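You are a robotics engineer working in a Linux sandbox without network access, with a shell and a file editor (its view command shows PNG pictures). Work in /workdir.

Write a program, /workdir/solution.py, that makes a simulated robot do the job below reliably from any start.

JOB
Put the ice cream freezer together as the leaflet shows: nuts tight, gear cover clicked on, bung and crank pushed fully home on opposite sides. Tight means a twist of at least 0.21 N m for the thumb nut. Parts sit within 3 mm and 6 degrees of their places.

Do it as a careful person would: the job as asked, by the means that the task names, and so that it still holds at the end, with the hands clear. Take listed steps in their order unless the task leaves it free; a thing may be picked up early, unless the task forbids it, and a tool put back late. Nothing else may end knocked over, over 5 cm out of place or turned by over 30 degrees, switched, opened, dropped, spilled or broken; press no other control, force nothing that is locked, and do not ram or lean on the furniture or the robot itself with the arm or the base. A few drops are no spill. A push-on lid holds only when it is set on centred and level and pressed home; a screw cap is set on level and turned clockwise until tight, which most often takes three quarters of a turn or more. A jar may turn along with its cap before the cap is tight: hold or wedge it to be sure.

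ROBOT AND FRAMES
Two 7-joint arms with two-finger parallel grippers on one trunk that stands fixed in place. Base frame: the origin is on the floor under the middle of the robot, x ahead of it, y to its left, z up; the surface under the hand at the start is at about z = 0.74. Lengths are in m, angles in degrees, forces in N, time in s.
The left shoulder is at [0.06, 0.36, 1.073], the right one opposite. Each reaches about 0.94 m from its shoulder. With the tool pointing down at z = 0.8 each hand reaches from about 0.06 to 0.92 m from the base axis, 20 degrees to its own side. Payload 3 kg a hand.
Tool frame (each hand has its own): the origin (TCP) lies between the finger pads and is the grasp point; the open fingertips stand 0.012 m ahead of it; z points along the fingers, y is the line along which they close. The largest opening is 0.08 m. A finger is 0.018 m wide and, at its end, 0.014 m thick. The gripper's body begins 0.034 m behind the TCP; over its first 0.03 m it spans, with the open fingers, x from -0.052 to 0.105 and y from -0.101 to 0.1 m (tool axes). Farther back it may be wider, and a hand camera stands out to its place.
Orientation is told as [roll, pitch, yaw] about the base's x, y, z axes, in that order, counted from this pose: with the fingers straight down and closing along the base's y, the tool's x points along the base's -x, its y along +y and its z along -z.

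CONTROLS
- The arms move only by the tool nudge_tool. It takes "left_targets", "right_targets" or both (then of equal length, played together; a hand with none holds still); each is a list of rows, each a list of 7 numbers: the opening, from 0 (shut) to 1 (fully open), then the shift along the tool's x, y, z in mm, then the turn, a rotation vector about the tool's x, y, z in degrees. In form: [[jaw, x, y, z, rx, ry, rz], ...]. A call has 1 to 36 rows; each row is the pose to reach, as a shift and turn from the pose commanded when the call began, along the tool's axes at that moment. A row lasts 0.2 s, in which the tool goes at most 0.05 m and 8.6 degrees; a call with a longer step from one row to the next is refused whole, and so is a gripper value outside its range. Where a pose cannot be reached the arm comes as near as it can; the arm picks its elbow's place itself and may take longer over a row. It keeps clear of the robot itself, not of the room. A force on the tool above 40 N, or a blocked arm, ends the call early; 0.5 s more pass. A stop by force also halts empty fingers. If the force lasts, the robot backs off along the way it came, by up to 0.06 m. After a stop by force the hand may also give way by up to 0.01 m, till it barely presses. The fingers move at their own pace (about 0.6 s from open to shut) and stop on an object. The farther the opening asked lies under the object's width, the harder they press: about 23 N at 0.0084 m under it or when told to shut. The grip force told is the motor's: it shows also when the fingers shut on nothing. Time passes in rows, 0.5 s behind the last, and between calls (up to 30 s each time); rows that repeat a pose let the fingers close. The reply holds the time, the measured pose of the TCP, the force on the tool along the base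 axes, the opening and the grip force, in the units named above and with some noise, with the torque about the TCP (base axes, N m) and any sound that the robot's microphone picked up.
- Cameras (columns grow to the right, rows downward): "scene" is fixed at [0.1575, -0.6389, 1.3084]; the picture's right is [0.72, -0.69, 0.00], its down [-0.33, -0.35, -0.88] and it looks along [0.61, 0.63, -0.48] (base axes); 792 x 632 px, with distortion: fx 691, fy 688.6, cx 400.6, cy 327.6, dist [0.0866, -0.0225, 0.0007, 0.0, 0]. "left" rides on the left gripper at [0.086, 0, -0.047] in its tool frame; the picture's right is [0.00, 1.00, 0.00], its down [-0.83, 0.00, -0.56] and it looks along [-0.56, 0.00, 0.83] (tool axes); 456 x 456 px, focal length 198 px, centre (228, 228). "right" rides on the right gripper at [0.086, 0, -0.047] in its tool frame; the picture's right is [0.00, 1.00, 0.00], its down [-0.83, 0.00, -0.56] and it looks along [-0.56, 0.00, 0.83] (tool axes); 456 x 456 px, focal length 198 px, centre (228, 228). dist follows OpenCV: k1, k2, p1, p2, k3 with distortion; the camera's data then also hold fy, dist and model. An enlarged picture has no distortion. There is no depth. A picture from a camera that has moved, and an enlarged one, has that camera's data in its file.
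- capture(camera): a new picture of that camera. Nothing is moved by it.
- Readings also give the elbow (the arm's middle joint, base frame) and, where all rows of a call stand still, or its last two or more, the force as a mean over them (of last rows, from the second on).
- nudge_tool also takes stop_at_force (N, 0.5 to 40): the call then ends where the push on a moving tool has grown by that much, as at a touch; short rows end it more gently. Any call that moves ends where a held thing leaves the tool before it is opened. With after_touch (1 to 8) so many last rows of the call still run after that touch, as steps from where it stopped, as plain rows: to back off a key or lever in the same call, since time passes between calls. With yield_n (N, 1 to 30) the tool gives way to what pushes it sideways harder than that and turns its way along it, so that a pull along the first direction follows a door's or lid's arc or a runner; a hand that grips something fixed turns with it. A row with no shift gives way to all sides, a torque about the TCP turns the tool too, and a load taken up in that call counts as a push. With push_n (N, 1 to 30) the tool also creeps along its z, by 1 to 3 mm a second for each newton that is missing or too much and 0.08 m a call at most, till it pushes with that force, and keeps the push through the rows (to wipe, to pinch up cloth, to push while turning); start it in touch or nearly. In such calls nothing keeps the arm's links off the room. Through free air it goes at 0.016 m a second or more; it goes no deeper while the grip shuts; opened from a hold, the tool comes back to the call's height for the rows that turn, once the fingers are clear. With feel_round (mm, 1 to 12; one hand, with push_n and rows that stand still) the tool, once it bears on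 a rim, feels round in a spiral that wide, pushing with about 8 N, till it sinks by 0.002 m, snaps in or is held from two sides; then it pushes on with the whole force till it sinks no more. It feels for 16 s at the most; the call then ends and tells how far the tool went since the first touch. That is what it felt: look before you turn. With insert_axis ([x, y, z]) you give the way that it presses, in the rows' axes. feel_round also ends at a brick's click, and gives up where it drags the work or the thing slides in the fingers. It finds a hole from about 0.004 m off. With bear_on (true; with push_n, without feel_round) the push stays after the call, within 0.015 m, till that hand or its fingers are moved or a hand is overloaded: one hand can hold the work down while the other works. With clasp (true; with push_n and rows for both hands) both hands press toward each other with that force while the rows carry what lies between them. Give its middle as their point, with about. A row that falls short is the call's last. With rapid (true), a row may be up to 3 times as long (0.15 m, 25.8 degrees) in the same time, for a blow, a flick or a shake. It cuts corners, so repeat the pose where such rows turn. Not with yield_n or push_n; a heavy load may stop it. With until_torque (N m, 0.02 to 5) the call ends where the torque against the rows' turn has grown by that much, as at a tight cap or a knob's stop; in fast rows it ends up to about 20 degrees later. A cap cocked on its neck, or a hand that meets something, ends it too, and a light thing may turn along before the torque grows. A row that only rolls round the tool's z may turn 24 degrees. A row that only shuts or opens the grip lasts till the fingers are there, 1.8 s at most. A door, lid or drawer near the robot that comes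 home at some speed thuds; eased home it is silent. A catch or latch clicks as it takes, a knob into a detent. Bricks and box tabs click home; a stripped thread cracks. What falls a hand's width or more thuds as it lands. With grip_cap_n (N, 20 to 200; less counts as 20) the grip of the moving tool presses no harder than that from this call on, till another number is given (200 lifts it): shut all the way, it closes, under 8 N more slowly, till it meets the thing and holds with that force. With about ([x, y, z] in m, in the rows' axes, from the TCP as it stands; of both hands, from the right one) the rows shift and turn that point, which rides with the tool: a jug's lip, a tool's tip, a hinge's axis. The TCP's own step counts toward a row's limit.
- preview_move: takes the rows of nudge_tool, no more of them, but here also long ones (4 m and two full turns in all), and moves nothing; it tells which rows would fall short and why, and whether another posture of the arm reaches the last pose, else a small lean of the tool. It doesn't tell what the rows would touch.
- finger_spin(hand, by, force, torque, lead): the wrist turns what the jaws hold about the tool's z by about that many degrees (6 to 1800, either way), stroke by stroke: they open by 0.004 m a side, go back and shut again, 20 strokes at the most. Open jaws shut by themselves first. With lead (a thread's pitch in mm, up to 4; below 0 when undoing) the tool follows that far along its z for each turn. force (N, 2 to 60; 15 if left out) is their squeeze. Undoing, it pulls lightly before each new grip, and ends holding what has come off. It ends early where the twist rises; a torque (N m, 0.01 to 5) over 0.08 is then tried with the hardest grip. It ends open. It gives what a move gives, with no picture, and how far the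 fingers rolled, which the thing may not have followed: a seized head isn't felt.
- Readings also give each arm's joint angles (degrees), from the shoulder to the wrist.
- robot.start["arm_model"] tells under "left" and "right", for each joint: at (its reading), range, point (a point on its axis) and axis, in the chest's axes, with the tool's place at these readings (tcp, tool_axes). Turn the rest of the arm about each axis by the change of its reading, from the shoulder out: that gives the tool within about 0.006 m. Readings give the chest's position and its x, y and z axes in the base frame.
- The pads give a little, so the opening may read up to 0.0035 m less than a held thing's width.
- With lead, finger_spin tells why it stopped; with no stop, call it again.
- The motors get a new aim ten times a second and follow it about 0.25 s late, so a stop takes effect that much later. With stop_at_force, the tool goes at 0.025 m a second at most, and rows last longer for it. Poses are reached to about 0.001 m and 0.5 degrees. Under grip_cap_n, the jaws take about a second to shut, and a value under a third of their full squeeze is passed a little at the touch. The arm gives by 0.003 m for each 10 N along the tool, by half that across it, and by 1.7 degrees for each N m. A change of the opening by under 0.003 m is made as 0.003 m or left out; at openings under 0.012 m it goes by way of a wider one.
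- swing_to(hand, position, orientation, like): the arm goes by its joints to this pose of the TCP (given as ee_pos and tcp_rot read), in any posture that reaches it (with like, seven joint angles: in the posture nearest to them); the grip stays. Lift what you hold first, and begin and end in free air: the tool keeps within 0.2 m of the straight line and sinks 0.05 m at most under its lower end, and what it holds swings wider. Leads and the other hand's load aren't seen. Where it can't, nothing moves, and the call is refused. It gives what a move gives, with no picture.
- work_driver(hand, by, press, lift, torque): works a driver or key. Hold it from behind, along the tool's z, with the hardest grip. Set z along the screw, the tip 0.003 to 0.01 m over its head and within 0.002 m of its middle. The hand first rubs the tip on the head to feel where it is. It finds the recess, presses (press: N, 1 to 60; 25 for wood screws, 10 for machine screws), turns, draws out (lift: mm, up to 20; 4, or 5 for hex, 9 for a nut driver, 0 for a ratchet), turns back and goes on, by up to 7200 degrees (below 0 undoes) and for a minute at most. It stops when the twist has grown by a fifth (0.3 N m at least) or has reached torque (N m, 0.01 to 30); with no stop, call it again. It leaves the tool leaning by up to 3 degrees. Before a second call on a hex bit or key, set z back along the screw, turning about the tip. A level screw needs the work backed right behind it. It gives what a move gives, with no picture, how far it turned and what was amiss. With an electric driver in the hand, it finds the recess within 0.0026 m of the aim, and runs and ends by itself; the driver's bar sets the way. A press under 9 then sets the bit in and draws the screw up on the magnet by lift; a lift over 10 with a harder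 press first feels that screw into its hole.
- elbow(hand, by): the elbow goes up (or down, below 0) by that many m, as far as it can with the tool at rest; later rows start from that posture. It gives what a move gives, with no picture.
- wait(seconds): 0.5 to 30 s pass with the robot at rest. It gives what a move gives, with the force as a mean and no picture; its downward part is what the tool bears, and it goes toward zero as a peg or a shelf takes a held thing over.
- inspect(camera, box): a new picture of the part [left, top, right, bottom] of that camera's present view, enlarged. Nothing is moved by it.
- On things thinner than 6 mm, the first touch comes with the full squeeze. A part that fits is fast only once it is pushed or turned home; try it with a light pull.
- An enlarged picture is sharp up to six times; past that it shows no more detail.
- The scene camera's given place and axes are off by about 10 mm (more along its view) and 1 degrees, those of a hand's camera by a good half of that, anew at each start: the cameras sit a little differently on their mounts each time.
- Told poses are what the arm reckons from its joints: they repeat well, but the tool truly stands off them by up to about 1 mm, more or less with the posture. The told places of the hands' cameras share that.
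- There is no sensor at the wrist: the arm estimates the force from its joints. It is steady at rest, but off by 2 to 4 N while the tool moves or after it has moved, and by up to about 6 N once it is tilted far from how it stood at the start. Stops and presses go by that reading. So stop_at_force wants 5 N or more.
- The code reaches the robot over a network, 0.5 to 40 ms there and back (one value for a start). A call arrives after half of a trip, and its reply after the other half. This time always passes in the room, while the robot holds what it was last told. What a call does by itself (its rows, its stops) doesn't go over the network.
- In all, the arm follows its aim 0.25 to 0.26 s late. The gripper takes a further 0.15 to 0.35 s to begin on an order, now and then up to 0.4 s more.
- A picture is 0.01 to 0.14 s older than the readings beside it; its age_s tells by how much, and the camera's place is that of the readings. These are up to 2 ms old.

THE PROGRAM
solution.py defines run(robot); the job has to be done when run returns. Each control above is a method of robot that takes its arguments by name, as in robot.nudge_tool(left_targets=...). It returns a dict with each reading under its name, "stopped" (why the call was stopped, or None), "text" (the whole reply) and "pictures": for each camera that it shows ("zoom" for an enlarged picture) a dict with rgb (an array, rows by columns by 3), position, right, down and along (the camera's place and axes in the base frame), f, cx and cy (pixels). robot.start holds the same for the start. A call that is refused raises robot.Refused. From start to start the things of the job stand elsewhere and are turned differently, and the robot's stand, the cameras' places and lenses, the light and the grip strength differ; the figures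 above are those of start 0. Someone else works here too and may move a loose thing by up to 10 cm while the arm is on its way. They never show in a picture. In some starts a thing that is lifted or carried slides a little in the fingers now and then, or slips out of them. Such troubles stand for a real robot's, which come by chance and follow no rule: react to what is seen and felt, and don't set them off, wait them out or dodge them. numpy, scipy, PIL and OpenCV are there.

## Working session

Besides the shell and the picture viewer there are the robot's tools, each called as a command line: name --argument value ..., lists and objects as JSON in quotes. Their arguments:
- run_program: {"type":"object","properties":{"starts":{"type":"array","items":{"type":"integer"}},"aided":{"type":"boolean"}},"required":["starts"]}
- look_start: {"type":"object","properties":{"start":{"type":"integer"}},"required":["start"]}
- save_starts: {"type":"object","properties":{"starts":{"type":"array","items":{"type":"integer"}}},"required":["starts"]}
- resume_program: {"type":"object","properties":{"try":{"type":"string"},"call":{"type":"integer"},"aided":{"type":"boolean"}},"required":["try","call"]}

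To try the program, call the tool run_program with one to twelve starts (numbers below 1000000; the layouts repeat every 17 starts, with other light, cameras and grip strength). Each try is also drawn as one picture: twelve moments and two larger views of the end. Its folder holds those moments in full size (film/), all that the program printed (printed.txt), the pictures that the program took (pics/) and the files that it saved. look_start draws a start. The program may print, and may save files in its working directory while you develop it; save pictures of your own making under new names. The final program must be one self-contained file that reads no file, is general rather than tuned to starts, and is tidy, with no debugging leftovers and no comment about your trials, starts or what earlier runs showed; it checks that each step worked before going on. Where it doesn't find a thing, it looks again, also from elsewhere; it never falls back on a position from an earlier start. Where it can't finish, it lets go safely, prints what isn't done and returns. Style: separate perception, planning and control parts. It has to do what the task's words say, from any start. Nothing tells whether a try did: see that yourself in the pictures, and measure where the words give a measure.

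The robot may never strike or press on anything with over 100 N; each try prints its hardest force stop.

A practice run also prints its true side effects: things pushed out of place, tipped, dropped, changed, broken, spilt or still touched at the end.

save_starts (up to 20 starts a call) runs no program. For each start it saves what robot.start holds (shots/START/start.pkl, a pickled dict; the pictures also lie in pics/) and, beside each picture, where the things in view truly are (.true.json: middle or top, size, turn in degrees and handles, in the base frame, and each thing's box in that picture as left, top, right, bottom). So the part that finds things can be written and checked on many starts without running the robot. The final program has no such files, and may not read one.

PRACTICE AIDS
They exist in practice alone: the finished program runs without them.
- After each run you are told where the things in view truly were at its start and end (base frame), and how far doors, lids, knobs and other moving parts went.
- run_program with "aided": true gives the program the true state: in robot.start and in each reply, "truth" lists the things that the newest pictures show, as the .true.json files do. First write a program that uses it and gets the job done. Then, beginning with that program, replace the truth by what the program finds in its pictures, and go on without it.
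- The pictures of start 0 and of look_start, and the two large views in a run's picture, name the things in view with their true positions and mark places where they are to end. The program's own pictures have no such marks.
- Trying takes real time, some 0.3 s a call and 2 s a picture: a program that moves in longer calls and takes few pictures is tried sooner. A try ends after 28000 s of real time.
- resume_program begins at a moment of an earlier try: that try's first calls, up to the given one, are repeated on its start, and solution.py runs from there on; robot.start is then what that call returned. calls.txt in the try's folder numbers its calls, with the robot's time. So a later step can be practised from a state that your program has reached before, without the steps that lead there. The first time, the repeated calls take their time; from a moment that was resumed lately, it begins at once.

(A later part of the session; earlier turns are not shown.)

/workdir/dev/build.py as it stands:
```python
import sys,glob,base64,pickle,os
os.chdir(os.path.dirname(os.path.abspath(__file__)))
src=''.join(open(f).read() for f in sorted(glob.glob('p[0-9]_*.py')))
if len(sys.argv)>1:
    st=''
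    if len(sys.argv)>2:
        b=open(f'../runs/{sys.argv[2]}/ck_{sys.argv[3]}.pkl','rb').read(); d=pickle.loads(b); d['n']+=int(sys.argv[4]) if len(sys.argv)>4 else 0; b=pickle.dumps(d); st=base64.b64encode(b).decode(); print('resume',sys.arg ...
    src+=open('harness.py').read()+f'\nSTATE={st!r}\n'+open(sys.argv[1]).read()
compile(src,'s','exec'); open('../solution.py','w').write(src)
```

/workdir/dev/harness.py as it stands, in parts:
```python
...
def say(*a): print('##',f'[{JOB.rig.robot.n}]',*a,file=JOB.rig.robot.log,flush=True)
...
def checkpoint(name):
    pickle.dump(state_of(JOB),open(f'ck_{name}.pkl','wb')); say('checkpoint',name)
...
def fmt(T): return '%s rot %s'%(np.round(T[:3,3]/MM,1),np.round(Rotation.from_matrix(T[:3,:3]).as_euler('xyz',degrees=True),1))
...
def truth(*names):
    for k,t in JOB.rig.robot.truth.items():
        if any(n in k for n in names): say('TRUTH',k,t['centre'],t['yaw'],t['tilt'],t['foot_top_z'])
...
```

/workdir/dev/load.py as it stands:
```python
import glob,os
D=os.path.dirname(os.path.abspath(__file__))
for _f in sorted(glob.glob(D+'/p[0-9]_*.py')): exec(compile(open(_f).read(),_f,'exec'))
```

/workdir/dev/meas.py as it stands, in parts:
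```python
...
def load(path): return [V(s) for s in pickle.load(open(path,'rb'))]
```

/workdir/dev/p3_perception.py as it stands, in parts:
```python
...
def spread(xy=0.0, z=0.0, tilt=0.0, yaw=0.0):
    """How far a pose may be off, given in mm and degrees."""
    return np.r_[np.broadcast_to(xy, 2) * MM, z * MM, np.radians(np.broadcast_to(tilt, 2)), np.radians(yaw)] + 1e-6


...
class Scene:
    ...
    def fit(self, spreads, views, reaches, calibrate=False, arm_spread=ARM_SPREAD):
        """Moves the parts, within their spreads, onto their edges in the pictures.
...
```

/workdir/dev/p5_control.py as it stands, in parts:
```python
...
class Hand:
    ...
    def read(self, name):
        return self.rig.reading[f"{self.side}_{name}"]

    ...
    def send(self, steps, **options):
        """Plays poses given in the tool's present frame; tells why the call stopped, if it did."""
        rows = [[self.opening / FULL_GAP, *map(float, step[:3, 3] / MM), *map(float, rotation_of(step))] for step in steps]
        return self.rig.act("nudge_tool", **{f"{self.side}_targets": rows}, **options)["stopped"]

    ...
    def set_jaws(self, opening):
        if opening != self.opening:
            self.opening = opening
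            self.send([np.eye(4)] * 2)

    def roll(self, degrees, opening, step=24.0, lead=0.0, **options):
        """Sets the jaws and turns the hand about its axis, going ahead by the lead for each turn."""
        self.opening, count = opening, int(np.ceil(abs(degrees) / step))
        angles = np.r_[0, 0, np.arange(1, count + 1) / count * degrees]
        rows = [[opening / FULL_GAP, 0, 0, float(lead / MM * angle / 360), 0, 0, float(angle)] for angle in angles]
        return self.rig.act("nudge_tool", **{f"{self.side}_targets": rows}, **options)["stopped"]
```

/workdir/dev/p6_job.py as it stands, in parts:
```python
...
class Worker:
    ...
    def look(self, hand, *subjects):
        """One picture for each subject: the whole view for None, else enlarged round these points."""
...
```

```bash
cd /workdir/dev; cat p7_assembly.py; cat harness.py 2>/dev/null; cat off.py; cat lg.sh; cat vm.py
```

```text
# ----------------------------------------------------------------------------
# The job, step by step as the leaflet shows it
# ----------------------------------------------------------------------------

BUNG_STATION = flat(0.708, 0.085, TABLE, -68)
BUILD_STATION = flat(0.672, 0.052, TABLE, -135)
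PLACES = {
    "bung": shift(-SPOUT_END * MM, 0, (SPOUT_HEIGHT - 10) * MM),
    "can": shift(z=14 * MM),
    "dasher": shift(z=18 * MM),
    "lid": shift(z=146 * MM),
    "frame": shift(z=LUG_TOP * MM),
    "first nut": shift(0, STUD_SPAN * MM, (LUG_TOP + FRAME_PLATE) * MM),
    "second nut": shift(0, -STUD_SPAN * MM, (LUG_TOP + FRAME_PLATE) * MM),
    "gear": shift(z=(LUG_TOP + FRAME_PLATE) * MM),
    "cover": shift(z=194 * MM),
    "crank": shift(SOCKET_END * MM, 0, (LUG_TOP + SOCKET_HEIGHT) * MM),
}
STANDING = spread(xy=3, z=1, tilt=0.3, yaw=2)


class Assembly(Worker):
    """Puts the freezer together."""

    def place_of(self, thing, yaw=0.0):
        return self.scene["tub"].pose @ PLACES[thing.name] @ turn(Z, yaw)

    def work_area(self, *more):
        """Points that cover the tub's way to the work spot and the room that the hands need there."""
        tub = self.scene["tub"]
        way = sweep(tub.pose, BUNG_STATION, 0.02, 20) + sweep(tub.pose, BUILD_STATION, 0.02, 20)
        circle = np.array([turn(Z, angle)[:2, 0] for angle in range(0, 360, 6)])
        return np.vstack([where[:2, 3] + radius * circle for where in way for radius in (0.03, 0.08, 0.13)] + list(more))

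    def bring_tub(self, station):
        tub, area = self.scene["tub"], self.work_area()
        for thing in self.scene.known(but=[tub]):
            lying = thing.carrier is None and thing.name != "block"
            if lying and cKDTree(area).query(thing.outline[:, :2])[0].min() < 0.008 and thing.shape.ball()[1] < 0.03:
                self.set_aside(thing, area)
        self.slide_tub(station)

    def fetch(self, thing, yaws, sides=SIDES, fits=lambda grasp: True, short=np.eye(4)):
        """Picks the part up so that it can be put in its place; gives the hand, the grasp and the part's turn there."""
        def choose():
            for _ in range(2):
                if choice := self.choose_grasp(thing, [self.place_of(thing, yaw) @ short for yaw in yaws], sides, fits):
                    return choice
                self.set_aside(thing, self.work_area())
            raise Trouble(f"no grasp serves for the {thing.name}")

        hand, grasp, goal = self.pick_up(thing, choose)
        return hand, grasp, heading(inverse(self.place_of(thing)) @ goal)

    def sight(self, hand, target=None, *subjects):
        """Measures the hand's load and the tub, or a part in it, in the same pictures."""
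        scene, load = self.scene, self.load_of(hand)
        target = target or scene["tub"]
        views = self.look(hand, *(subjects or [target.outline] + ([load.outline] if load else [])))
        spreads = {target: STANDING, load: IN_HAND} if load else {target: STANDING}
        scene.fit(spreads, views, (3, 2, 1, 0.6), arm_spread=1e-6)
        for thing in spreads:
            if not scene.shows(thing, views):
                raise Trouble(f"the {thing.name} is not where it should be")
        return views

    def tool_at(self, hand, where):
        """The tool pose that brings the hand's load there."""
        return where @ inverse(self.load_of(hand).local)

    def best_tool(self, hand, tools, gap, but=()):
        around = self.surroundings(but, hand)
        costs = [tool_cost(hand.side, [tool], gap, around) for tool in tools]
        if not np.isfinite(min(costs)):
            raise Trouble(f"the {hand.side} hand has no room at the tub")
        return tools[int(np.argmin(costs))]

    def brace(self, hand, side):
        """Sets the open fingers against the tub's wall on this side, so that it cannot slide that way."""
        tub = self.scene["tub"]
        holds = [turn(Z, side) @ tool_pose((0.096, 0, 0.155), 0, tilt) for tilt in (10, 0, -8)]
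        holds = [hold @ turn(Z, flip) for hold in holds for flip in (180, 0)]
        away = turn(Z, side)[:3, 0]
        hold = inverse(tub.pose) @ self.best_tool(hand, [tub.pose @ moved(hold, 6 * MM * away) for hold in holds], 0.06)
        hand.opening = 0.06
        self.travel(hand, moved(tub.pose @ hold, 0.045 * Z))
        self.sight(hand)
        hand.move(tub.pose @ hold, stop_at_force=10)
        hand.move(tub.pose @ moved(hold, -6 * MM * away), step=0.002, stop_at_force=6)

    def poke(self, hand, point, way, travel, force):
        """Presses on the point with the shut fingertips, along the way."""
        hand.set_jaws(0.0)
        corners = apply(pose(axes=hand.pose[:3, :3]), np.array([(9, 0, 12), (-9, 0, 12)]) * MM)
        tip = max(corners, key=lambda corner: corner @ way)
        touching = pose(point - tip, hand.pose[:3, :3])
        hand.move(moved(touching, -6 * MM * way), step=0.01)
        stopped = hand.move(moved(touching, (travel + 0.036) * way), step=(travel + 0.044) / 36, stop_at_force=force)
        hand.move(moved(touching, -0.015 * way), step=0.01)
        return bool(stopped)

    def fit_bung(self):
        tub, bung = self.scene["tub"], self.scene["bung"]
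        self.bring_tub(BUNG_STATION)
        hand, grasp, _ = self.fetch(bung, [0], ["left"], lambda grasp: grasp.cost < 2)
        helper = self.other(hand)

        def short_by(distance):
            return self.tool_at(hand, self.place_of(bung) @ shift(-distance))

        self.travel(hand, short_by(0.035))
        self.brace(helper, 0)
        checkpoint('held')
        for distance in (0.035, 0.023):
            hand.move(short_by(distance), step=0.006)
            self.sight(hand, None, tub.outline, apply(self.place_of(bung), np.array([(-0.045, 0, 0.01), (0.03, 0, 0.01)])))
            say(fmt(tub.pose), fmt(bung.local))
        hand.move(short_by(-0.003), step=1.5 * MM, stop_at_force=14)
        say('in', fmt(inverse(self.place_of(bung)) @ bung.pose)); truth('tub', 'bung')
        way = tub.pose[:3, 0]
        self.let_go(hand, grasp.opening, -way, 0.03)
        bung.put(bung.pose, tub)
        short = -(inverse(self.place_of(bung)) @ bung.pose)[0, 3]
        self.poke(hand, apply(bung.pose, (-0.018, 0, 0.01)), way, short, 30)
        hand.opening = grasp.opening
        hand.shift_by(0.02 * Z)
        helper.shift_by(0.006 * way); helper.shift_by(0.06 * Z)
        views = self.look(hand, tub.outline, bung.outline)
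        bung.put(self.place_of(bung), tub)
        self.scene.confirm(tub, views, 0.028, 8)
        self.scene.fit({bung: spread(xy=3, z=0.3, tilt=2, yaw=1)}, views, (3, 2, 1), arm_spread=1e-6)
        self.scene.shows(bung, views)
        say('home', fmt(inverse(self.place_of(bung)) @ bung.pose)); truth('tub', 'bung')

    def height_of(self, thing):
        """How far the part is above its place."""
        return (inverse(self.place_of(thing)) @ thing.pose)[2, 3]

    def line_up(self, hand, yaw, height, target=None, *subjects):
        load = self.load_of(hand)
        self.travel(hand, self.tool_at(hand, moved(self.place_of(load, yaw), height * Z)))
        self.sight(hand, target, *subjects)
        hand.move(self.tool_at(hand, moved(self.place_of(load, yaw), height * Z)), step=0.006)

    def lower(self, hand, yaw, height, force=8, step=0.004):
        """Lowers the load to this height over its place; tells whether it met something."""
        load = self.load_of(hand)
        stopped = hand.move(self.tool_at(hand, moved(self.place_of(load, yaw), height * Z)), step=step, stop_at_force=force)
        say("lower", load.name, height, fmt(inverse(self.place_of(load, yaw)) @ load.pose), bool(stopped), hand.force)
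        return bool(stopped)

    def leave(self, hand, grasp, distance=0.06):
        load = self.load_of(hand)
        self.let_go(hand, grasp.width + 0.014, distance=distance)
        load.put(load.pose, self.scene["tub"])

    def review(self, hand, thing, freedom):
        """Measures how a part sits in the tub."""
        tub = self.scene["tub"]
        views = self.look(hand, tub.outline, thing.outline)
        self.scene.fit({tub: STANDING}, views, (3, 2, 1), arm_spread=1e-6)
        self.scene.fit({thing: freedom}, views, (4, 3, 2, 1, 0.6), arm_spread=1e-6)
        say('review', thing.name, self.scene.shows(thing, views), fmt(thing.local), 'tub', fmt(tub.pose))
        truth('tub', thing.name.split()[-1])

    def fit_can(self):
        can = self.scene["can"]
        self.bring_tub(BUILD_STATION)
        checkpoint('turned')
        hand, grasp, yaw = self.fetch(can, range(0, 360, 15))
        self.line_up(hand, yaw, 0.17)
        self.lower(hand, yaw, 0.025, 12, 0.008)
        self.lower(hand, yaw, -0.004, 10, 0.002)
        self.leave(hand, grasp, 0.08)
        self.review(hand, can, spread(xy=2, z=3, tilt=1))

    def fit_dasher(self):
        dasher = self.scene["dasher"]
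        hand, grasp, yaw = self.fetch(dasher, (0, 180))
        self.line_up(hand, yaw, 0.16, self.scene["can"])
        self.lower(hand, yaw, 0.025, 8, 0.008)
        self.lower(hand, yaw, -0.005, 8, 0.002)
        self.leave(hand, grasp)
        self.review(hand, dasher, spread(xy=1, z=3, tilt=2, yaw=3))

    def fit_lid(self):
        lid = self.scene["lid"]
        hand, grasp, yaw = self.fetch(lid, range(0, 360, 15), short=shift(z=6 * MM))
        self.line_up(hand, yaw, 0.076)
        self.lower(hand, yaw, 0.03, 8, 0.003)
        self.lower(hand, yaw, 0.004, 8, 0.002)
        self.leave(hand, grasp, 0.02)
        hand.set_jaws(0.016)
        top = pose(apply(self.place_of(lid), (0, 0, 0.04)), upright(hand.pose)[:3, :3])
        hand.move(moved(top, 0.008 * Z), step=0.005)
        hand.move(moved(top, -0.015 * Z), step=0.001, stop_at_force=25)
        say('pressed', fmt(inverse(top) @ hand.pose))
        hand.opening = 0.04
        hand.shift_by(0.05 * Z)
        self.review(hand, lid, spread(xy=1, z=5, tilt=2))

    def fit_frame(self):
        frame = self.scene["frame"]
        hand, grasp, yaw = self.fetch(frame, [0])
        say('grasp', hand.side, fmt(grasp.tool), fmt(frame.local))
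        self.line_up(hand, yaw, 0.045)
        self.line_up(hand, yaw, 0.026)
        self.lower(hand, yaw, -0.004, 8, 0.002)
        self.leave(hand, grasp)
        self.review(hand, frame, spread(xy=1, z=3, tilt=2, yaw=1))

    def fit_nut(self, nut):
        hand, grasp, yaw = self.fetch(nut, range(0, 360, 15), fits=lambda grasp: grasp.cost == 0)
        tub = self.scene["tub"]
        stud = apply(self.place_of(nut), np.array([(x, y, z) for x in (-18, 18) for y in (-18, 18) for z in (-10, 45)]) * MM)
        for height in (0.035, 0.02):
            self.line_up(hand, yaw, height, None, tub.outline, stud)
        checkpoint('over' + nut.name[0])
        self.lower(hand, yaw, -0.002, 7, 0.001)
        truth('nut', 'tub')
        for _ in range(4):
            r = self.rig.act("finger_spin", hand=hand.side, by=1080, force=20, torque=0.3, lead=1.25)
            say(self.height_of(nut), [k for k in r if not k.startswith(('left', 'right'))], r['stopped'])
            if r['stopped']:
                break
        hand.opening = hand.gap
        self.leave(hand, grasp)
        self.review(hand, nut, spread(xy=1, z=5, tilt=2))

    def fit_gear(self):
        gear = self.scene["gear"]
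        turned = heading(self.scene["dasher"].local)
        hand, grasp, yaw = self.fetch(gear, turned + np.arange(4) * 90)
        self.line_up(hand, yaw, 0.034)
        self.lower(hand, yaw, -0.004, 8, 0.002)
        self.leave(hand, grasp)
        self.review(hand, gear, spread(xy=1, z=5, tilt=2, yaw=3))

    def fit_cover(self):
        cover = self.scene["cover"]
        hand, grasp, yaw = self.fetch(cover, range(0, 360, 15))
        self.line_up(hand, yaw, 0.03, self.scene["frame"])
        self.lower(hand, yaw, -0.012, 12, 0.0015)
        truth('cover')
        self.leave(hand, grasp, 0.03)
        self.poke(hand, apply(cover.pose, (0, 0, 0.0415)), -Z, 0.003, 30)
        hand.opening = 0.04
        hand.shift_by(0.04 * Z)
        self.review(hand, cover, spread(xy=1, z=5, tilt=2))

    def fit_crank(self):
        tub, crank, frame = self.scene["tub"], self.scene["crank"], self.scene["frame"]
        hand, grasp, _ = self.fetch(crank, [0], ["right"], lambda grasp: grasp.cost < 2, shift(0.016))
        helper = self.other(hand)

        def short_by(distance):
            return self.tool_at(hand, frame.pose @ inverse(PLACES["frame"]) @ PLACES["crank"] @ shift(distance))

        self.travel(hand, short_by(0.056))
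        self.brace(helper, 180)
        checkpoint('crankheld')
        mouth = apply(self.place_of(crank), np.array([(-0.03, 0, -0.02), (0.07, 0, 0.02)]))
        for distance in (0.056, 0.044):
            hand.move(short_by(distance), step=0.006)
            self.sight(hand, frame, np.vstack([frame.outline, crank.outline]), mouth)
            say(fmt(frame.local), fmt(crank.local))
        hand.move(short_by(0.014), step=1.5 * MM, stop_at_force=14)
        say('in', fmt(inverse(self.place_of(crank)) @ crank.pose)); truth('tub', 'crank')
        way = -tub.pose[:3, 0]
        self.let_go(hand, grasp.opening, -hand.pose[:3, 2], 0.04)
        crank.put(crank.pose, tub)
        short = (inverse(self.place_of(crank)) @ crank.pose)[0, 3]
        truth('tub', 'crank')
        checkpoint('crankin')


# ---- development harness (not part of the final program) ----
import pickle, time, base64, traceback
class Tap:
    def __init__(s, robot, n0): s.r=robot; s.n=n0; s.start=robot.start; s.Refused=robot.Refused; s.truth={}; s.log=open('log.txt','w')
    def __getattr__(s, name):
        def f(**k):
            t=time.time()
            try: r=getattr(s.r,name)(**k)
            finally: s.n+=1
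            for x in r.get('truth') or []: s.truth[x['name']+(str(sum('nut' in y['name'] and y['centre'][1]>x['centre'][1] for y in r['truth'])) if 'nut' in x['name'] else '')]=x
            if name not in('inspect','capture','preview_move'):
                h=k.get('hand') or ('left' if 'left_targets' in k else 'right'); rows=k.get(h+'_targets',[])
                rest=' | '.join(l for l in r['text'].split('\n') if not l.startswith(('left_','right_','chest','clock')))
                print(s.n,name,h,len(rows),np.round(rows[-1],1).tolist() if rows else '',{a:b for a,b in k.items() if 'targets' not in a},'->',r[h+'_ee_pos'],r[h+'_tcp_rot'],'F',r[h+'_contact_force'],'M',r[h+'_wrist_torque'],'gap',r[h+'_finger_gap'],r['stopped'] or '',rest,(lambda o:('OTHER',r[o+'_ee_pos'],r[o+'_contact_force']) if np.linalg.norm(r[o+'_contact_force'])>5 else '')('left' if h=='right' else 'right'),'%.1fs'%(time.time()-t),file=s.log,flush=True)
            return r
        return f
JOB=None; SHOTS=[]
def say(*a): print('##',f'[{JOB.rig.robot.n}]',*a,file=JOB.rig.robot.log,flush=True)
def state_of(job):
    sc=job.scene
    return dict(things={n:(t.local,getattr(t.carrier,'side',None) or getattr(t.carrier,'name',None)) for n,t in sc.things.items()},mounts=sc.mounts,w=sc.mount_weight,tc=sc.table_colours,op={s:h.opening for s,h in job.hands.items()},n=job.rig.robot.n,reading={k:v for k,v in job.rig.reading.items() if k not in('pictures',)})
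def checkpoint(name):
    pickle.dump(state_of(JOB),open(f'ck_{name}.pkl','wb')); say('checkpoint',name)
def restore(job,st):
    sc=job.scene
    for n,(l,c) in st['things'].items(): sc[n].local=l; sc[n].carrier=job.hands.get(c) or sc.things.get(c)
    sc.mounts=st['mounts']; sc.mount_weight=st['w']; sc.table_colours=st['tc']
    for s,h in job.hands.items(): h.opening=st['op'][s]
    if 'left_ee_pos' not in job.rig.reading: job.rig.reading=st['reading']
def fmt(T): return '%s rot %s'%(np.round(T[:3,3]/MM,1),np.round(Rotation.from_matrix(T[:3,:3]).as_euler('xyz',degrees=True),1))
def overlay(sc,view,things,k=1):
    im=cv2.resize(view.rgb,None,fx=k,fy=k,interpolation=cv2.INTER_CUBIC).copy()
    for t in things:
        if not t.known: continue
        w=sc.pose_in(view,t); P=sc.edge_points(view,t,w)[0]
        for u in sc.project(view,apply(w,P)): cv2.circle(im,tuple(int(x) for x in ((u+.5)*k-.5)*16),14*k,(255,0,255),-1,cv2.LINE_AA,4)
    return im
NV=[0]
def dump(views,things,tag):
    for v in views:
        NV[0]+=1; im=overlay(JOB.scene,v,things); cv2.putText(im,f'{NV[0]} {tag}',(3,14),0,.5,(255,255,0),1)
        cv2.imwrite(f'v{NV[0]:03d}.jpg',im[...,::-1],[1,92])
def keep(views,tag):
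    for v in views: SHOTS.append(dict(tag=tag,hand=v.side,pic=v.picture,stance=(id(v.stance),v.stance.tools,v.stance.gaps),state=state_of(JOB),read={}))
_vi=View.__init__
def _init(s,p,st): _vi(s,p,st); s.picture=p
View.__init__=_init
_ag=Scene.agreement
QUIET=[True]
def _agree(s,thing,views):
    r=_ag(s,thing,views)
    if len(views)<5 and JOB:
        print('#  agree',thing.name,np.round(r,2),'held' if thing.holder else '',fmt(thing.local if thing.holder else thing.pose),'v%d'%(NV[0]+1),file=JOB.rig.robot.log,flush=True); dump(views,[thing],thing.name)
    return r
Scene.agreement=_agree
def truth(*names):
    for k,t in JOB.rig.robot.truth.items():
        if any(n in k for n in names): say('TRUTH',k,t['centre'],t['yaw'],t['tilt'],t['foot_top_z'])
def run(robot):
    global JOB
    np.set_printoptions(suppress=True,linewidth=200)
    st=pickle.loads(base64.b64decode(STATE)) if STATE else None
    JOB=(globals().get('Assembly') or Worker)(Tap(robot,st['n'] if st else 0)); t=time.time()
    if st:
        restore(JOB,st); d=[np.linalg.norm(np.subtract(JOB.rig.reading[h+'_ee_pos'],st['reading'][h+'_ee_pos'])) for h in SIDES]
        say('replay off by',np.round(np.array(d)/MM,1))
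        if max(d)>.006: print('DIVERGED'); return
    try: experiment(JOB)
    except Exception as e: print(JOB.rig.robot.n,repr(e),[f'{f.name}:{f.lineno}' for f in traceback.extract_tb(e.__traceback__)][2:]); say(traceback.format_exc())
    if SHOTS: pickle.dump(SHOTS,open('shots.pkl','wb'))
    say('real s',round(time.time()-t))
exec(open('load.py').read())
import pickle,time
np.set_printoptions(suppress=True,linewidth=200)
def fmt(T): return '%s rot %s'%(np.round(T[:3,3]/MM,1),np.round(Rotation.from_matrix(T[:3,:3]).as_euler('xyz',degrees=True),1))
class R:
    Refused=Exception
def job_from(path):
    st=pickle.load(open(path,'rb')); r=R(); r.start=dict(st['reading'])
    job=(globals().get('Assembly') or Worker)(r); sc=job.scene
    for n,(l,c) in st['things'].items(): sc[n].local=l; sc[n].carrier=job.hands.get(c) or sc.things.get(c)
    sc.mounts=st['mounts']; sc.mount_weight=st['w']; sc.table_colours=st['tc']
    for s,h in job.hands.items(): h.opening=st['op'][s]
    return job
#!/bin/bash
# lg.sh RUN from to : compact log
awk -v a=${2:-0} -v b=${3:-99999} '{ if ($1 ~ /^[0-9]+$/) n=$1; if (n>=a && n<=b) print }' ../runs/$1/log.txt | sed -e 's/nudge_tool //; s/, / /g; s/  */ /g; s/ [0-9.]*s$//; s/{} //' | cut -c1-${4:-260}
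import sys,glob
from mont import mont
from PIL import Image
d='../runs/'+sys.argv[1]; fs=sorted(glob.glob(d+'/v*.jpg'))
if len(sys.argv)>2:
    idx=[int(x) for x in sys.argv[2].split(',')] if ',' in sys.argv[2] else range(*map(int,sys.argv[2].split(':')))
    fs=[d+'/v%03d.jpg'%i for i in idx if d+'/v%03d.jpg'%i in fs]
c=int(sys.argv[3]) if len(sys.argv)>3 else 4
mont([Image.open(f) for f in fs],'/tmp/a.png',min(c,len(fs)),int(sys.argv[4]) if len(sys.argv)>4 else 400); print(len(fs))
```

```bash
cd /workdir/dev; cat x.py; ls ../runs; ls ../runs/025_start1 | head -50; ./lg.sh 025_start1 0 999 330 | tail -75
```

```text
def experiment(j):
    sc=j.scene; tub=sc['tub']; nut=sc['first nut']; h=j.hands['right']
    def J7(): return h.read('joint angles')[6]
    def see():
        v=j.look(h,nut.outline); sc.fit({nut:spread(xy=2,z=2)},v,(3,2,1,.6),arm_spread=1e-6); say('nut',fmt(nut.pose),'tcp',fmt(h.pose),J7()); truth('nut1'); return nut.position
    def mean():
        h.send([np.eye(4)]*6); return h.read('wrist_torque')
    h.roll(-195-J7(),.036)
    for k in range(8):
        h.roll(15,0); st=h.roll(275,0,lead=.00125,until_torque=.28); say(k,J7(),h.read('wrist_torque'),mean(),h.force,h.gap,st); see()
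        if st or nut.position[2]<.9292: break
        h.roll(-195-J7(),.036)
    checkpoint('snug')
    h.roll(-195-J7(),.036)
    for k in range(26):
        h.roll(11,0,step=6); say(k,J7(),h.read('wrist_torque')[2],mean()[2],h.force,h.gap)
        if k%4==3: j.look(h,nut.outline); truth('nut1')
    h.set_jaws(.036); say(mean()); see(); truth('tub'); say(j.rig.reading['text'])
001_start0
003_start0
004_start0
005_start0
006_start0
007_start0
007_start1
007_start11
007_start12
007_start13
007_start14
007_start15
007_start2
007_start20
007_start4
007_start6
007_start9
008_start0
009_start0
010_start0
011_start0
012_start0
013_start0
014_start0
015_start0
016_start0
017_start0
018_start0
019_start0
020_start0
021_start1
021_start2
022_start1
023_start1
024_start1
025_start1
calls.txt
ck_snug.pkl
film
film.png
log.txt
pics
printed.txt
solution.py
## [291] TRUTH thumb nut1 [0.748 -0.016 0.936] -124.0 0 [0.928 0.943]
292 right 4 [0.0 0.0 0.0 0.0 0.0 0.0 11.0] -> [0.7476 -0.0169 0.9402] [0.0 0.2 67.7] F [0.1 -2.0 -0.2] M [-0.02 -0.16 -0.07] gap 0.0255 right joints allow a turn about the tool's z of: [170.0 -180.0]
293 right 6 [0.0 0.0 0.0 0.0 0.0 0.0 0.0] -> [0.7475 -0.0169 0.9402] [-0.1 0.3 67.7] F [2.2 -1.6 -1.0] M [0.0 -0.15 -0.07] gap 0.0255 right joints allow a turn about the tool's z of: [170.0 -180.0]
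## [293] 12 -44.8 -0.07 -0.07 [ 2.2 -1.6 -1. ] 0.0255
294 right 4 [0.0 0.0 0.0 0.0 0.0 0.0 11.0] -> [0.7473 -0.0168 0.9401] [-0.1 0.3 56.5] F [0.0 -3.2 -0.2] M [0.13 -0.38 -0.03] gap 0.0255 right joints allow a turn about the tool's z of: [160.0 -190.0]
295 right 6 [0.0 0.0 0.0 0.0 0.0 0.0 0.0] -> [0.7473 -0.0168 0.9401] [-0.2 0.3 56.5] F [0.0 -2.7 -0.1] M [-0.02 -0.32 -0.04] gap 0.0255 right joints allow a turn about the tool's z of: [160.0 -190.0]
## [295] 13 -34.1 -0.03 -0.04 [ 0. -2.7 -0.1] 0.0255
296 right 4 [0.0 0.0 0.0 0.0 0.0 0.0 11.0] -> [0.7472 -0.0166 0.9401] [-0.2 0.3 45.8] F [0.6 -2.1 -1.0] M [0.15 -0.14 -0.05] gap 0.0255 right joints allow a turn about the tool's z of: [150.0 -200.0]
297 right 6 [0.0 0.0 0.0 0.0 0.0 0.0 0.0] -> [0.7472 -0.0166 0.9401] [-0.2 0.3 45.8] F [0.5 -2.1 -1.0] M [0.17 -0.17 -0.04] gap 0.0255 right joints allow a turn about the tool's z of: [150.0 -200.0]
## [297] 14 -23.8 -0.05 -0.04 [ 0.5 -2.1 -1. ] 0.0255
298 right 4 [0.0 0.0 0.0 0.0 0.0 0.0 11.0] -> [0.747 -0.0164 0.9401] [-0.2 0.1 34.6] F [1.3 -1.2 -0.4] M [0.06 -0.06 0.07] gap 0.0255 right joints allow a turn about the tool's z of: [140.0 -210.0]
299 right 6 [0.0 0.0 0.0 0.0 0.0 0.0 0.0] -> [0.747 -0.0164 0.9401] [-0.2 0.1 34.5] F [-1.5 -0.6 0.4] M [0.07 -0.12 0.03] gap 0.0255 right joints allow a turn about the tool's z of: [140.0 -210.0]
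## [299] 15 -13.2 0.07 0.03 [-1.5 -0.6 0.4] 0.0255
## [300] TRUTH thumb nut1 [0.748 -0.016 0.936] -168.0 0 [0.928 0.943]
301 right 4 [0.0 0.0 0.0 0.0 0.0 0.0 11.0] -> [0.7469 -0.0162 0.9401] [-0.2 0.1 23.8] F [-1.6 -0.2 -0.1] M [0.02 -0.05 -0.02] gap 0.0255 right joints allow a turn about the tool's z of: [130.0 -220.0]
302 right 6 [0.0 0.0 0.0 0.0 0.0 0.0 0.0] -> [0.7469 -0.0162 0.9401] [-0.2 0.1 23.9] F [-2.3 0.1 0.3] M [-0.01 -0.04 -0.02] gap 0.0255 right joints allow a turn about the tool's z of: [130.0 -220.0]
## [302] 16 -2.9 -0.02 -0.02 [-2.3 0.1 0.3] 0.0255
303 right 4 [0.0 0.0 0.0 0.0 0.0 0.0 11.0] -> [0.7468 -0.016 0.9401] [-0.2 0.1 12.6] F [-3.2 -0.2 0.7] M [0.08 -0.45 -0.09] gap 0.0255 right joints allow a turn about the tool's z of: [120.0 -230.0]
304 right 6 [0.0 0.0 0.0 0.0 0.0 0.0 0.0] -> [0.7468 -0.016 0.9401] [-0.2 0.1 12.7] F [-4.3 -0.3 1.2] M [0.06 -0.48 -0.08] gap 0.0255 right joints allow a turn about the tool's z of: [120.0 -230.0]
## [304] 17 7.8 -0.09 -0.08 [-4.3 -0.3 1.2] 0.0255
305 right 4 [0.0 0.0 0.0 0.0 0.0 0.0 11.0] -> [0.7468 -0.0158 0.9401] [-0.2 0.1 1.5] F [-1.7 0.1 2.0] M [0.15 -0.18 -0.07] gap 0.0255 right joints allow a turn about the tool's z of: [110.0 -240.0]
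306 right 6 [0.0 0.0 0.0 0.0 0.0 0.0 0.0] -> [0.7468 -0.0158 0.9401] [-0.2 0.1 1.5] F [-2.3 -0.5 2.2] M [0.2 -0.26 -0.05] gap 0.0255 right joints allow a turn about the tool's z of: [110.0 -240.0]
## [306] 18 18.4 -0.07 -0.05 [-2.3 -0.5 2.2] 0.0255
307 right 4 [0.0 0.0 0.0 0.0 0.0 0.0 11.0] -> [0.7467 -0.0157 0.9399] [-0.2 0.1 -9.5] F [-0.9 0.2 -1.0] M [0.09 -0.23 -0.09] gap 0.0255 right joints allow a turn about the tool's z of: [100.0 -250.0]
308 right 6 [0.0 0.0 0.0 0.0 0.0 0.0 0.0] -> [0.7467 -0.0157 0.9399] [-0.1 0.1 -9.4] F [0.0 0.3 -1.0] M [0.1 -0.26 -0.08] gap 0.0255 right joints allow a turn about the tool's z of: [100.0 -250.0]
## [308] 19 28.9 -0.09 -0.08 [ 0. 0.3 -1. ] 0.0255
## [309] TRUTH thumb nut1 [0.748 -0.016 0.936] 148.0 0 [0.928 0.943]
310 right 4 [0.0 0.0 0.0 0.0 0.0 0.0 11.0] -> [0.7468 -0.0155 0.9399] [-0.1 0.1 -20.4] F [-0.8 -1.3 0.0] M [0.17 -0.21 0.07] gap 0.0255 right joints allow a turn about the tool's z of: [90.0 -260.0]
311 right 6 [0.0 0.0 0.0 0.0 0.0 0.0 0.0] -> [0.7468 -0.0155 0.9399] [-0.1 0.1 -20.4] F [-0.7 -1.1 0.0] M [0.22 -0.31 0.03] gap 0.0255 right joints allow a turn about the tool's z of: [90.0 -260.0]
## [311] 20 38.6 0.07 0.03 [-0.7 -1.1 0. ] 0.0255
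312 right 4 [0.0 0.0 0.0 0.0 0.0 0.0 11.0] -> [0.7469 -0.0153 0.9398] [-0.1 0.1 -31.2] F [-2.8 1.4 0.6] M [0.07 -0.19 0.1] gap 0.0255 right joints allow a turn about the tool's z of: [70.0 -270.0]
313 right 6 [0.0 0.0 0.0 0.0 0.0 0.0 0.0] -> [0.7469 -0.0153 0.9398] [-0.1 0.1 -31.2] F [-2.7 1.6 0.6] M [0.11 -0.16 0.09] gap 0.0255 right joints allow a turn about the tool's z of: [70.0 -270.0]
## [313] 21 48.9 0.1 0.09 [-2.7 1.6 0.6] 0.0255
314 right 4 [0.0 0.0 0.0 0.0 0.0 0.0 11.0] -> [0.747 -0.0152 0.9398] [0.0 0.1 -42.1] F [-3.4 1.5 -2.3] M [0.21 -0.23 -0.06] gap 0.0255 right joints allow a turn about the tool's z of: [60.0 -290.0]
315 right 6 [0.0 0.0 0.0 0.0 0.0 0.0 0.0] -> [0.747 -0.0152 0.9398] [0.0 0.1 -42.1] F [-3.2 1.3 -2.3] M [0.21 -0.21 -0.06] gap 0.0255 right joints allow a turn about the tool's z of: [60.0 -290.0]
## [315] 22 59.3 -0.06 -0.06 [-3.2 1.3 -2.3] 0.0255
316 right 4 [0.0 0.0 0.0 0.0 0.0 0.0 11.0] -> [0.747 -0.0159 0.9398] [0.0 0.1 -53.5] F [-2.6 1.4 0.0] M [-0.22 -0.28 -0.04] gap 0.0255 right joints allow a turn about the tool's z of: [50.0 -300.0]
317 right 6 [0.0 0.0 0.0 0.0 0.0 0.0 0.0] -> [0.747 -0.0159 0.9398] [0.0 0.1 -53.5] F [-0.6 0.4 0.0] M [-0.06 -0.29 -0.1] gap 0.0255 right joints allow a turn about the tool's z of: [50.0 -300.0]
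## [317] 23 70.2 -0.04 -0.1 [-0.6 0.4 0. ] 0.0255
## [318] TRUTH thumb nut1 [0.748 -0.017 0.936] 104.0 0 [0.928 0.943]
319 right 4 [0.0 0.0 0.0 0.0 0.0 0.0 11.0] -> [0.7472 -0.0158 0.9398] [0.0 0.0 -64.4] F [-1.8 -0.3 0.0] M [0.0 -0.22 -0.09] gap 0.0255 right joints allow a turn about the tool's z of: [40.0 -310.0]
320 right 6 [0.0 0.0 0.0 0.0 0.0 0.0 0.0] -> [0.7472 -0.0158 0.9398] [0.0 0.0 -64.4] F [-1.8 0.0 0.0] M [-0.08 -0.17 -0.08] gap 0.0255 right joints allow a turn about the tool's z of: [40.0 -310.0]
## [320] 24 80.7 -0.09 -0.08 [-1.8 0. 0. ] 0.0255
321 right 4 [0.0 0.0 0.0 0.0 0.0 0.0 11.0] -> [0.7474 -0.0156 0.9398] [0.0 0.0 -75.6] F [0.8 -0.1 0.1] M [0.08 0.0 0.02] gap 0.0255 right joints allow a turn about the tool's z of: [30.0 -320.0]
322 right 6 [0.0 0.0 0.0 0.0 0.0 0.0 0.0] -> [0.7474 -0.0155 0.9398] [0.0 0.0 -75.5] F [-0.6 -1.5 0.2] M [0.2 -0.13 -0.02] gap 0.0255 right joints allow a turn about the tool's z of: [30.0 -320.0]
## [322] 25 91.4 0.02 -0.02 [-0.6 -1.5 0.2] 0.0255
323 right 2 [0.4 0.0 0.0 0.0 0.0 0.0 0.0] -> [0.7474 -0.0155 0.9398] [0.0 0.0 -75.5] F [-1.2 -1.0 0.1] M [0.14 -0.09 -0.01] gap 0.0366 right joints allow a turn about the tool's z of: [30.0 -320.0]
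324 right 6 [0.4 0.0 0.0 0.0 0.0 0.0 0.0] -> [0.7474 -0.0155 0.9398] [0.0 0.0 -75.5] F [-1.2 -1.0 0.2] M [0.14 -0.08 -0.01] gap 0.0366 right joints allow a turn about the tool's z of: [30.0 -320.0]
## [324] [0.14 -0.08 -0.01]
## [325] nut [747. -17.8 927.8] rot [-0.5 0.2 47.3] tcp [747.4 -15.5 939.8] rot [180. 0. 104.5] 91.4
## [325] TRUTH thumb nut1 [0.748 -0.017 0.936] 82.0 0 [0.928 0.943]
## [325] TRUTH wooden freezer tub [0.67 0.052 0.839] -133.0 0 [0.74 0.939]
## [325] clock: 513.7
left_ee_pos: [0.4194 0.4988 1.121]
left_tcp_rot: [0.1 4.9 -25.1]
left_contact_force: [1.1 0.3 -1.6]
left_mean force: [1.26 0.34 -1.61]
left_wrist_torque: [-0.04 0.13 -0.05]
left_finger_gap: 0.0403
left_grip_force: 0.0
left_joint angles: [8.2 -31.5 -23.7 138.6 -15.7 75.2 -32.4]
left_elbow: [-0.0349 0.407 1.3819]
right_ee_pos: [0.7474 -0.0155 0.9398]
right_tcp_rot: [0.0 0.0 -75.5]
right_contact_force: [-1.2 -1.0 0.2]
right_mean force: [-1.2 -1.02 0.2]
right_wrist_torque: [0.14 -0.08 -0.01]
right_finger_gap: 0.0366
right_grip_force: 0.2
right_joint angles: [45.0 54.0 -31.6 61.5 26.6 71.1 91.4]
right_elbow: [0.3011 -0.181 1.2019]
right joints allow a turn about the tool's z of: [30.0 -320.0]
chest position: [-0.0 0.0001 1.0729]
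chest axes: [[1.0 0.0 0.0] [0.0 1.0 0.0] [0.0 0.0 1.0]]
## [325] real s 483
```

```bash
cd /workdir; ls; ls start0/pics; cat shots/1/pics/000_scene.true.json | python3 -c "
import json,sys
d=json.load(sys.stdin)
for t in (d if isinstance(d,list) else d.get('things',d)): print(t)
"
```

```text
dev
lay.py
pics
runs
shots
solution.py
start0
000_left.json
000_left.png
000_right.json
000_right.png
000_scene.json
000_scene.png
{'name': 'wooden freezer tub', 'centre': [0.806, 0.104, 0.839], 'size': [0.226, 0.232, 0.199], 'yaw': -84.0, 'tilt': 0, 'foot_top_z': [0.74, 0.939], 'box': [279, 283, 411, 431]}
{'name': 'cream can', 'centre': [0.8, 0.302, 0.81], 'size': [0.092, 0.092, 0.14], 'yaw': -78.0, 'tilt': 0, 'foot_top_z': [0.74, 0.88], 'box': [216, 347, 289, 464]}
{'name': 'dasher', 'centre': [0.79, 0.429, 0.841], 'size': [0.081, 0.081, 0.194], 'yaw': -96.0, 'tilt': 0, 'foot_top_z': [0.744, 0.938], 'box': [150, 335, 214, 478]}
{'name': 'can lid', 'centre': [0.666, 0.331, 0.754], 'size': [0.103, 0.103, 0.028], 'yaw': -91.0, 'tilt': 0, 'foot_top_z': [0.74, 0.768], 'box': [270, 457, 349, 499]}
{'name': 'gear frame', 'centre': [0.747, -0.123, 0.755], 'size': [0.144, 0.236, 0.031], 'yaw': -82.0, 'tilt': 0, 'foot_top_z': [0.74, 0.771], 'box': [398, 356, 516, 402]}
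{'name': 'drive gear', 'centre': [0.587, 0.436, 0.751], 'size': [0.058, 0.058, 0.022], 'yaw': -82.0, 'tilt': 0, 'foot_top_z': [0.74, 0.762], 'box': [270, 507, 320, 541]}
{'name': 'freezer crank', 'centre': [0.684, -0.297, 0.752], 'size': [0.134, 0.024, 0.096], 'yaw': -68.0, 'tilt': 90, 'foot_top_z': [0.74, 0.764], 'box': [514, 345, 565, 374]}
{'name': 'wooden bung', 'centre': [0.592, 0.221, 0.75], 'size': [0.037, 0.02, 0.02], 'yaw': -92.0, 'tilt': 0, 'foot_top_z': [0.74, 0.76], 'box': [393, 453, 419, 473]}
{'name': 'gear cover', 'centre': [0.838, -0.323, 0.761], 'size': [0.075, 0.075, 0.042], 'yaw': -13.0, 'tilt': 0, 'foot_top_z': [0.74, 0.782], 'box': [458, 329, 496, 355]}
{'name': 'thumb nut', 'centre': [0.595, 0.16, 0.747], 'size': [0.028, 0.028, 0.015], 'yaw': -4.0, 'tilt': 0, 'foot_top_z': [0.74, 0.755], 'box': [422, 439, 443, 456]}
{'name': 'thumb nut', 'centre': [0.584, 0.031, 0.747], 'size': [0.028, 0.028, 0.015], 'yaw': -2.0, 'tilt': 0, 'foot_top_z': [0.74, 0.755], 'box': [480, 416, 499, 431]}
```

View /workdir/start0/pics/000_scene.png

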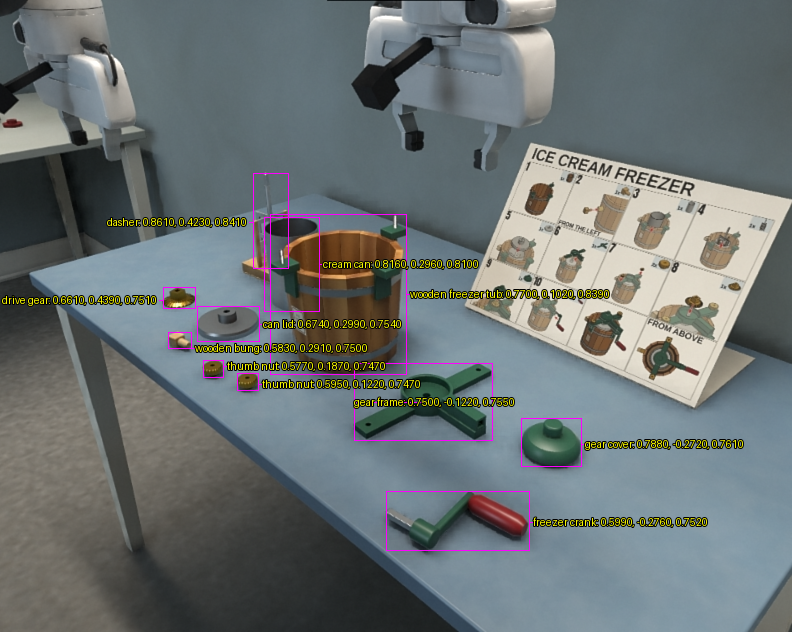

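```bash
cd /workdir/dev; cat > x.py <<'EOF'
def experiment(j):
    sc=j.scene; tub=sc['tub']; nut=sc['first nut']; h=j.hands['right']
    def J7(): return h.read('joint angles')[6]
    def see():
        v=j.look(h,nut.outline); sc.fit({nut:spread(xy=2,z=2)},v,(3,2,1,.6),arm_spread=1e-6); say('nut',fmt(nut.pose),'tcp',fmt(h.pose),J7()); truth('nut1','tub'); return nut.position
    def mean():
        h.send([np.eye(4)]*6); return h.read('wrist_torque')
    for k in range(3):
        h.roll(-195-J7(),.036)
        h.roll(15,0); st=h.roll(275,0,lead=.001,until_torque=.28); say(k,J7(),h.read('wrist_torque'),mean(),h.force,h.gap,h.read('grip_force'),st); see()
        if st: break
    checkpoint('stall')
    for k in range(8):
        h.roll(5,0,step=6); say(k,J7(),h.read('wrist_torque')[2],mean()[2],h.force,h.gap)
        j.look(h,nut.outline); truth('nut1','tub')
    h.set_jaws(.036); say(mean()); see(); truth('tub')
EOF
python3 build.py x.py 025_start1 snug 62
```

```text
resume 025_start1 call 325
```

resume_program --try "025_start1" --call 325 --aided true

```text
start 1: the program ran to its end; ended at 549 s after 32 calls; force stops 0; side effects: none; picture: runs/026_start1/film.png
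truly, at the start (base frame, m): wooden freezer tub middle [0.806, 0.104, 0.839], turned -84.0 degrees; cream can middle [0.8, 0.302, 0.81], turned -78.0 degrees; dasher middle [0.79, 0.429, 0.841], turned -96.0 degrees; can lid middle [0.666, 0.331, 0.754], turned -91.0 degrees; gear frame middle [0.747, -0.123, 0.755], turned -82.0 degrees; drive gear middle [0.587, 0.436, 0.751], turned -82.0 degrees; freezer crank middle [0.684, -0.297, 0.752], turned -68.0 degrees; wooden bung middle [0.592, 0.221, 0.75], turned -92.0 degrees; gear cover middle [0.838, -0.323, 0.761], turned -13.0 degrees; thumb nut middle [0.595, 0.16, 0.747], turned -4.0 degrees; thumb nut middle [0.584, 0.031, 0.747], turned -2.0 degrees
truly, at the end (base frame, m): wooden freezer tub middle [0.67, 0.052, 0.839], turned -134.0 degrees; cream can middle [0.672, 0.055, 0.824], turned -92.0 degrees; dasher middle [0.672, 0.055, 0.855], turned -133.0 degrees; can lid middle [0.671, 0.055, 0.9], turned -98.0 degrees; gear frame middle [0.647, 0.029, 0.933], turned -134.0 degrees; drive gear middle [0.587, 0.436, 0.751], turned -82.0 degrees; freezer crank middle [0.684, -0.297, 0.752], turned -68.0 degrees; wooden bung middle [0.747, 0.134, 0.845], turned -134.0 degrees; gear cover middle [0.838, -0.323, 0.761], turned -13.0 degrees; thumb nut middle [0.55, 0.17, 0.747], turned -5.0 degrees; thumb nut middle [0.747, -0.018, 0.935], turned 17.0 degrees; ice cream freezer leaflet middle [1.049, -0.279, 0.873], turned -85.0 degrees
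```

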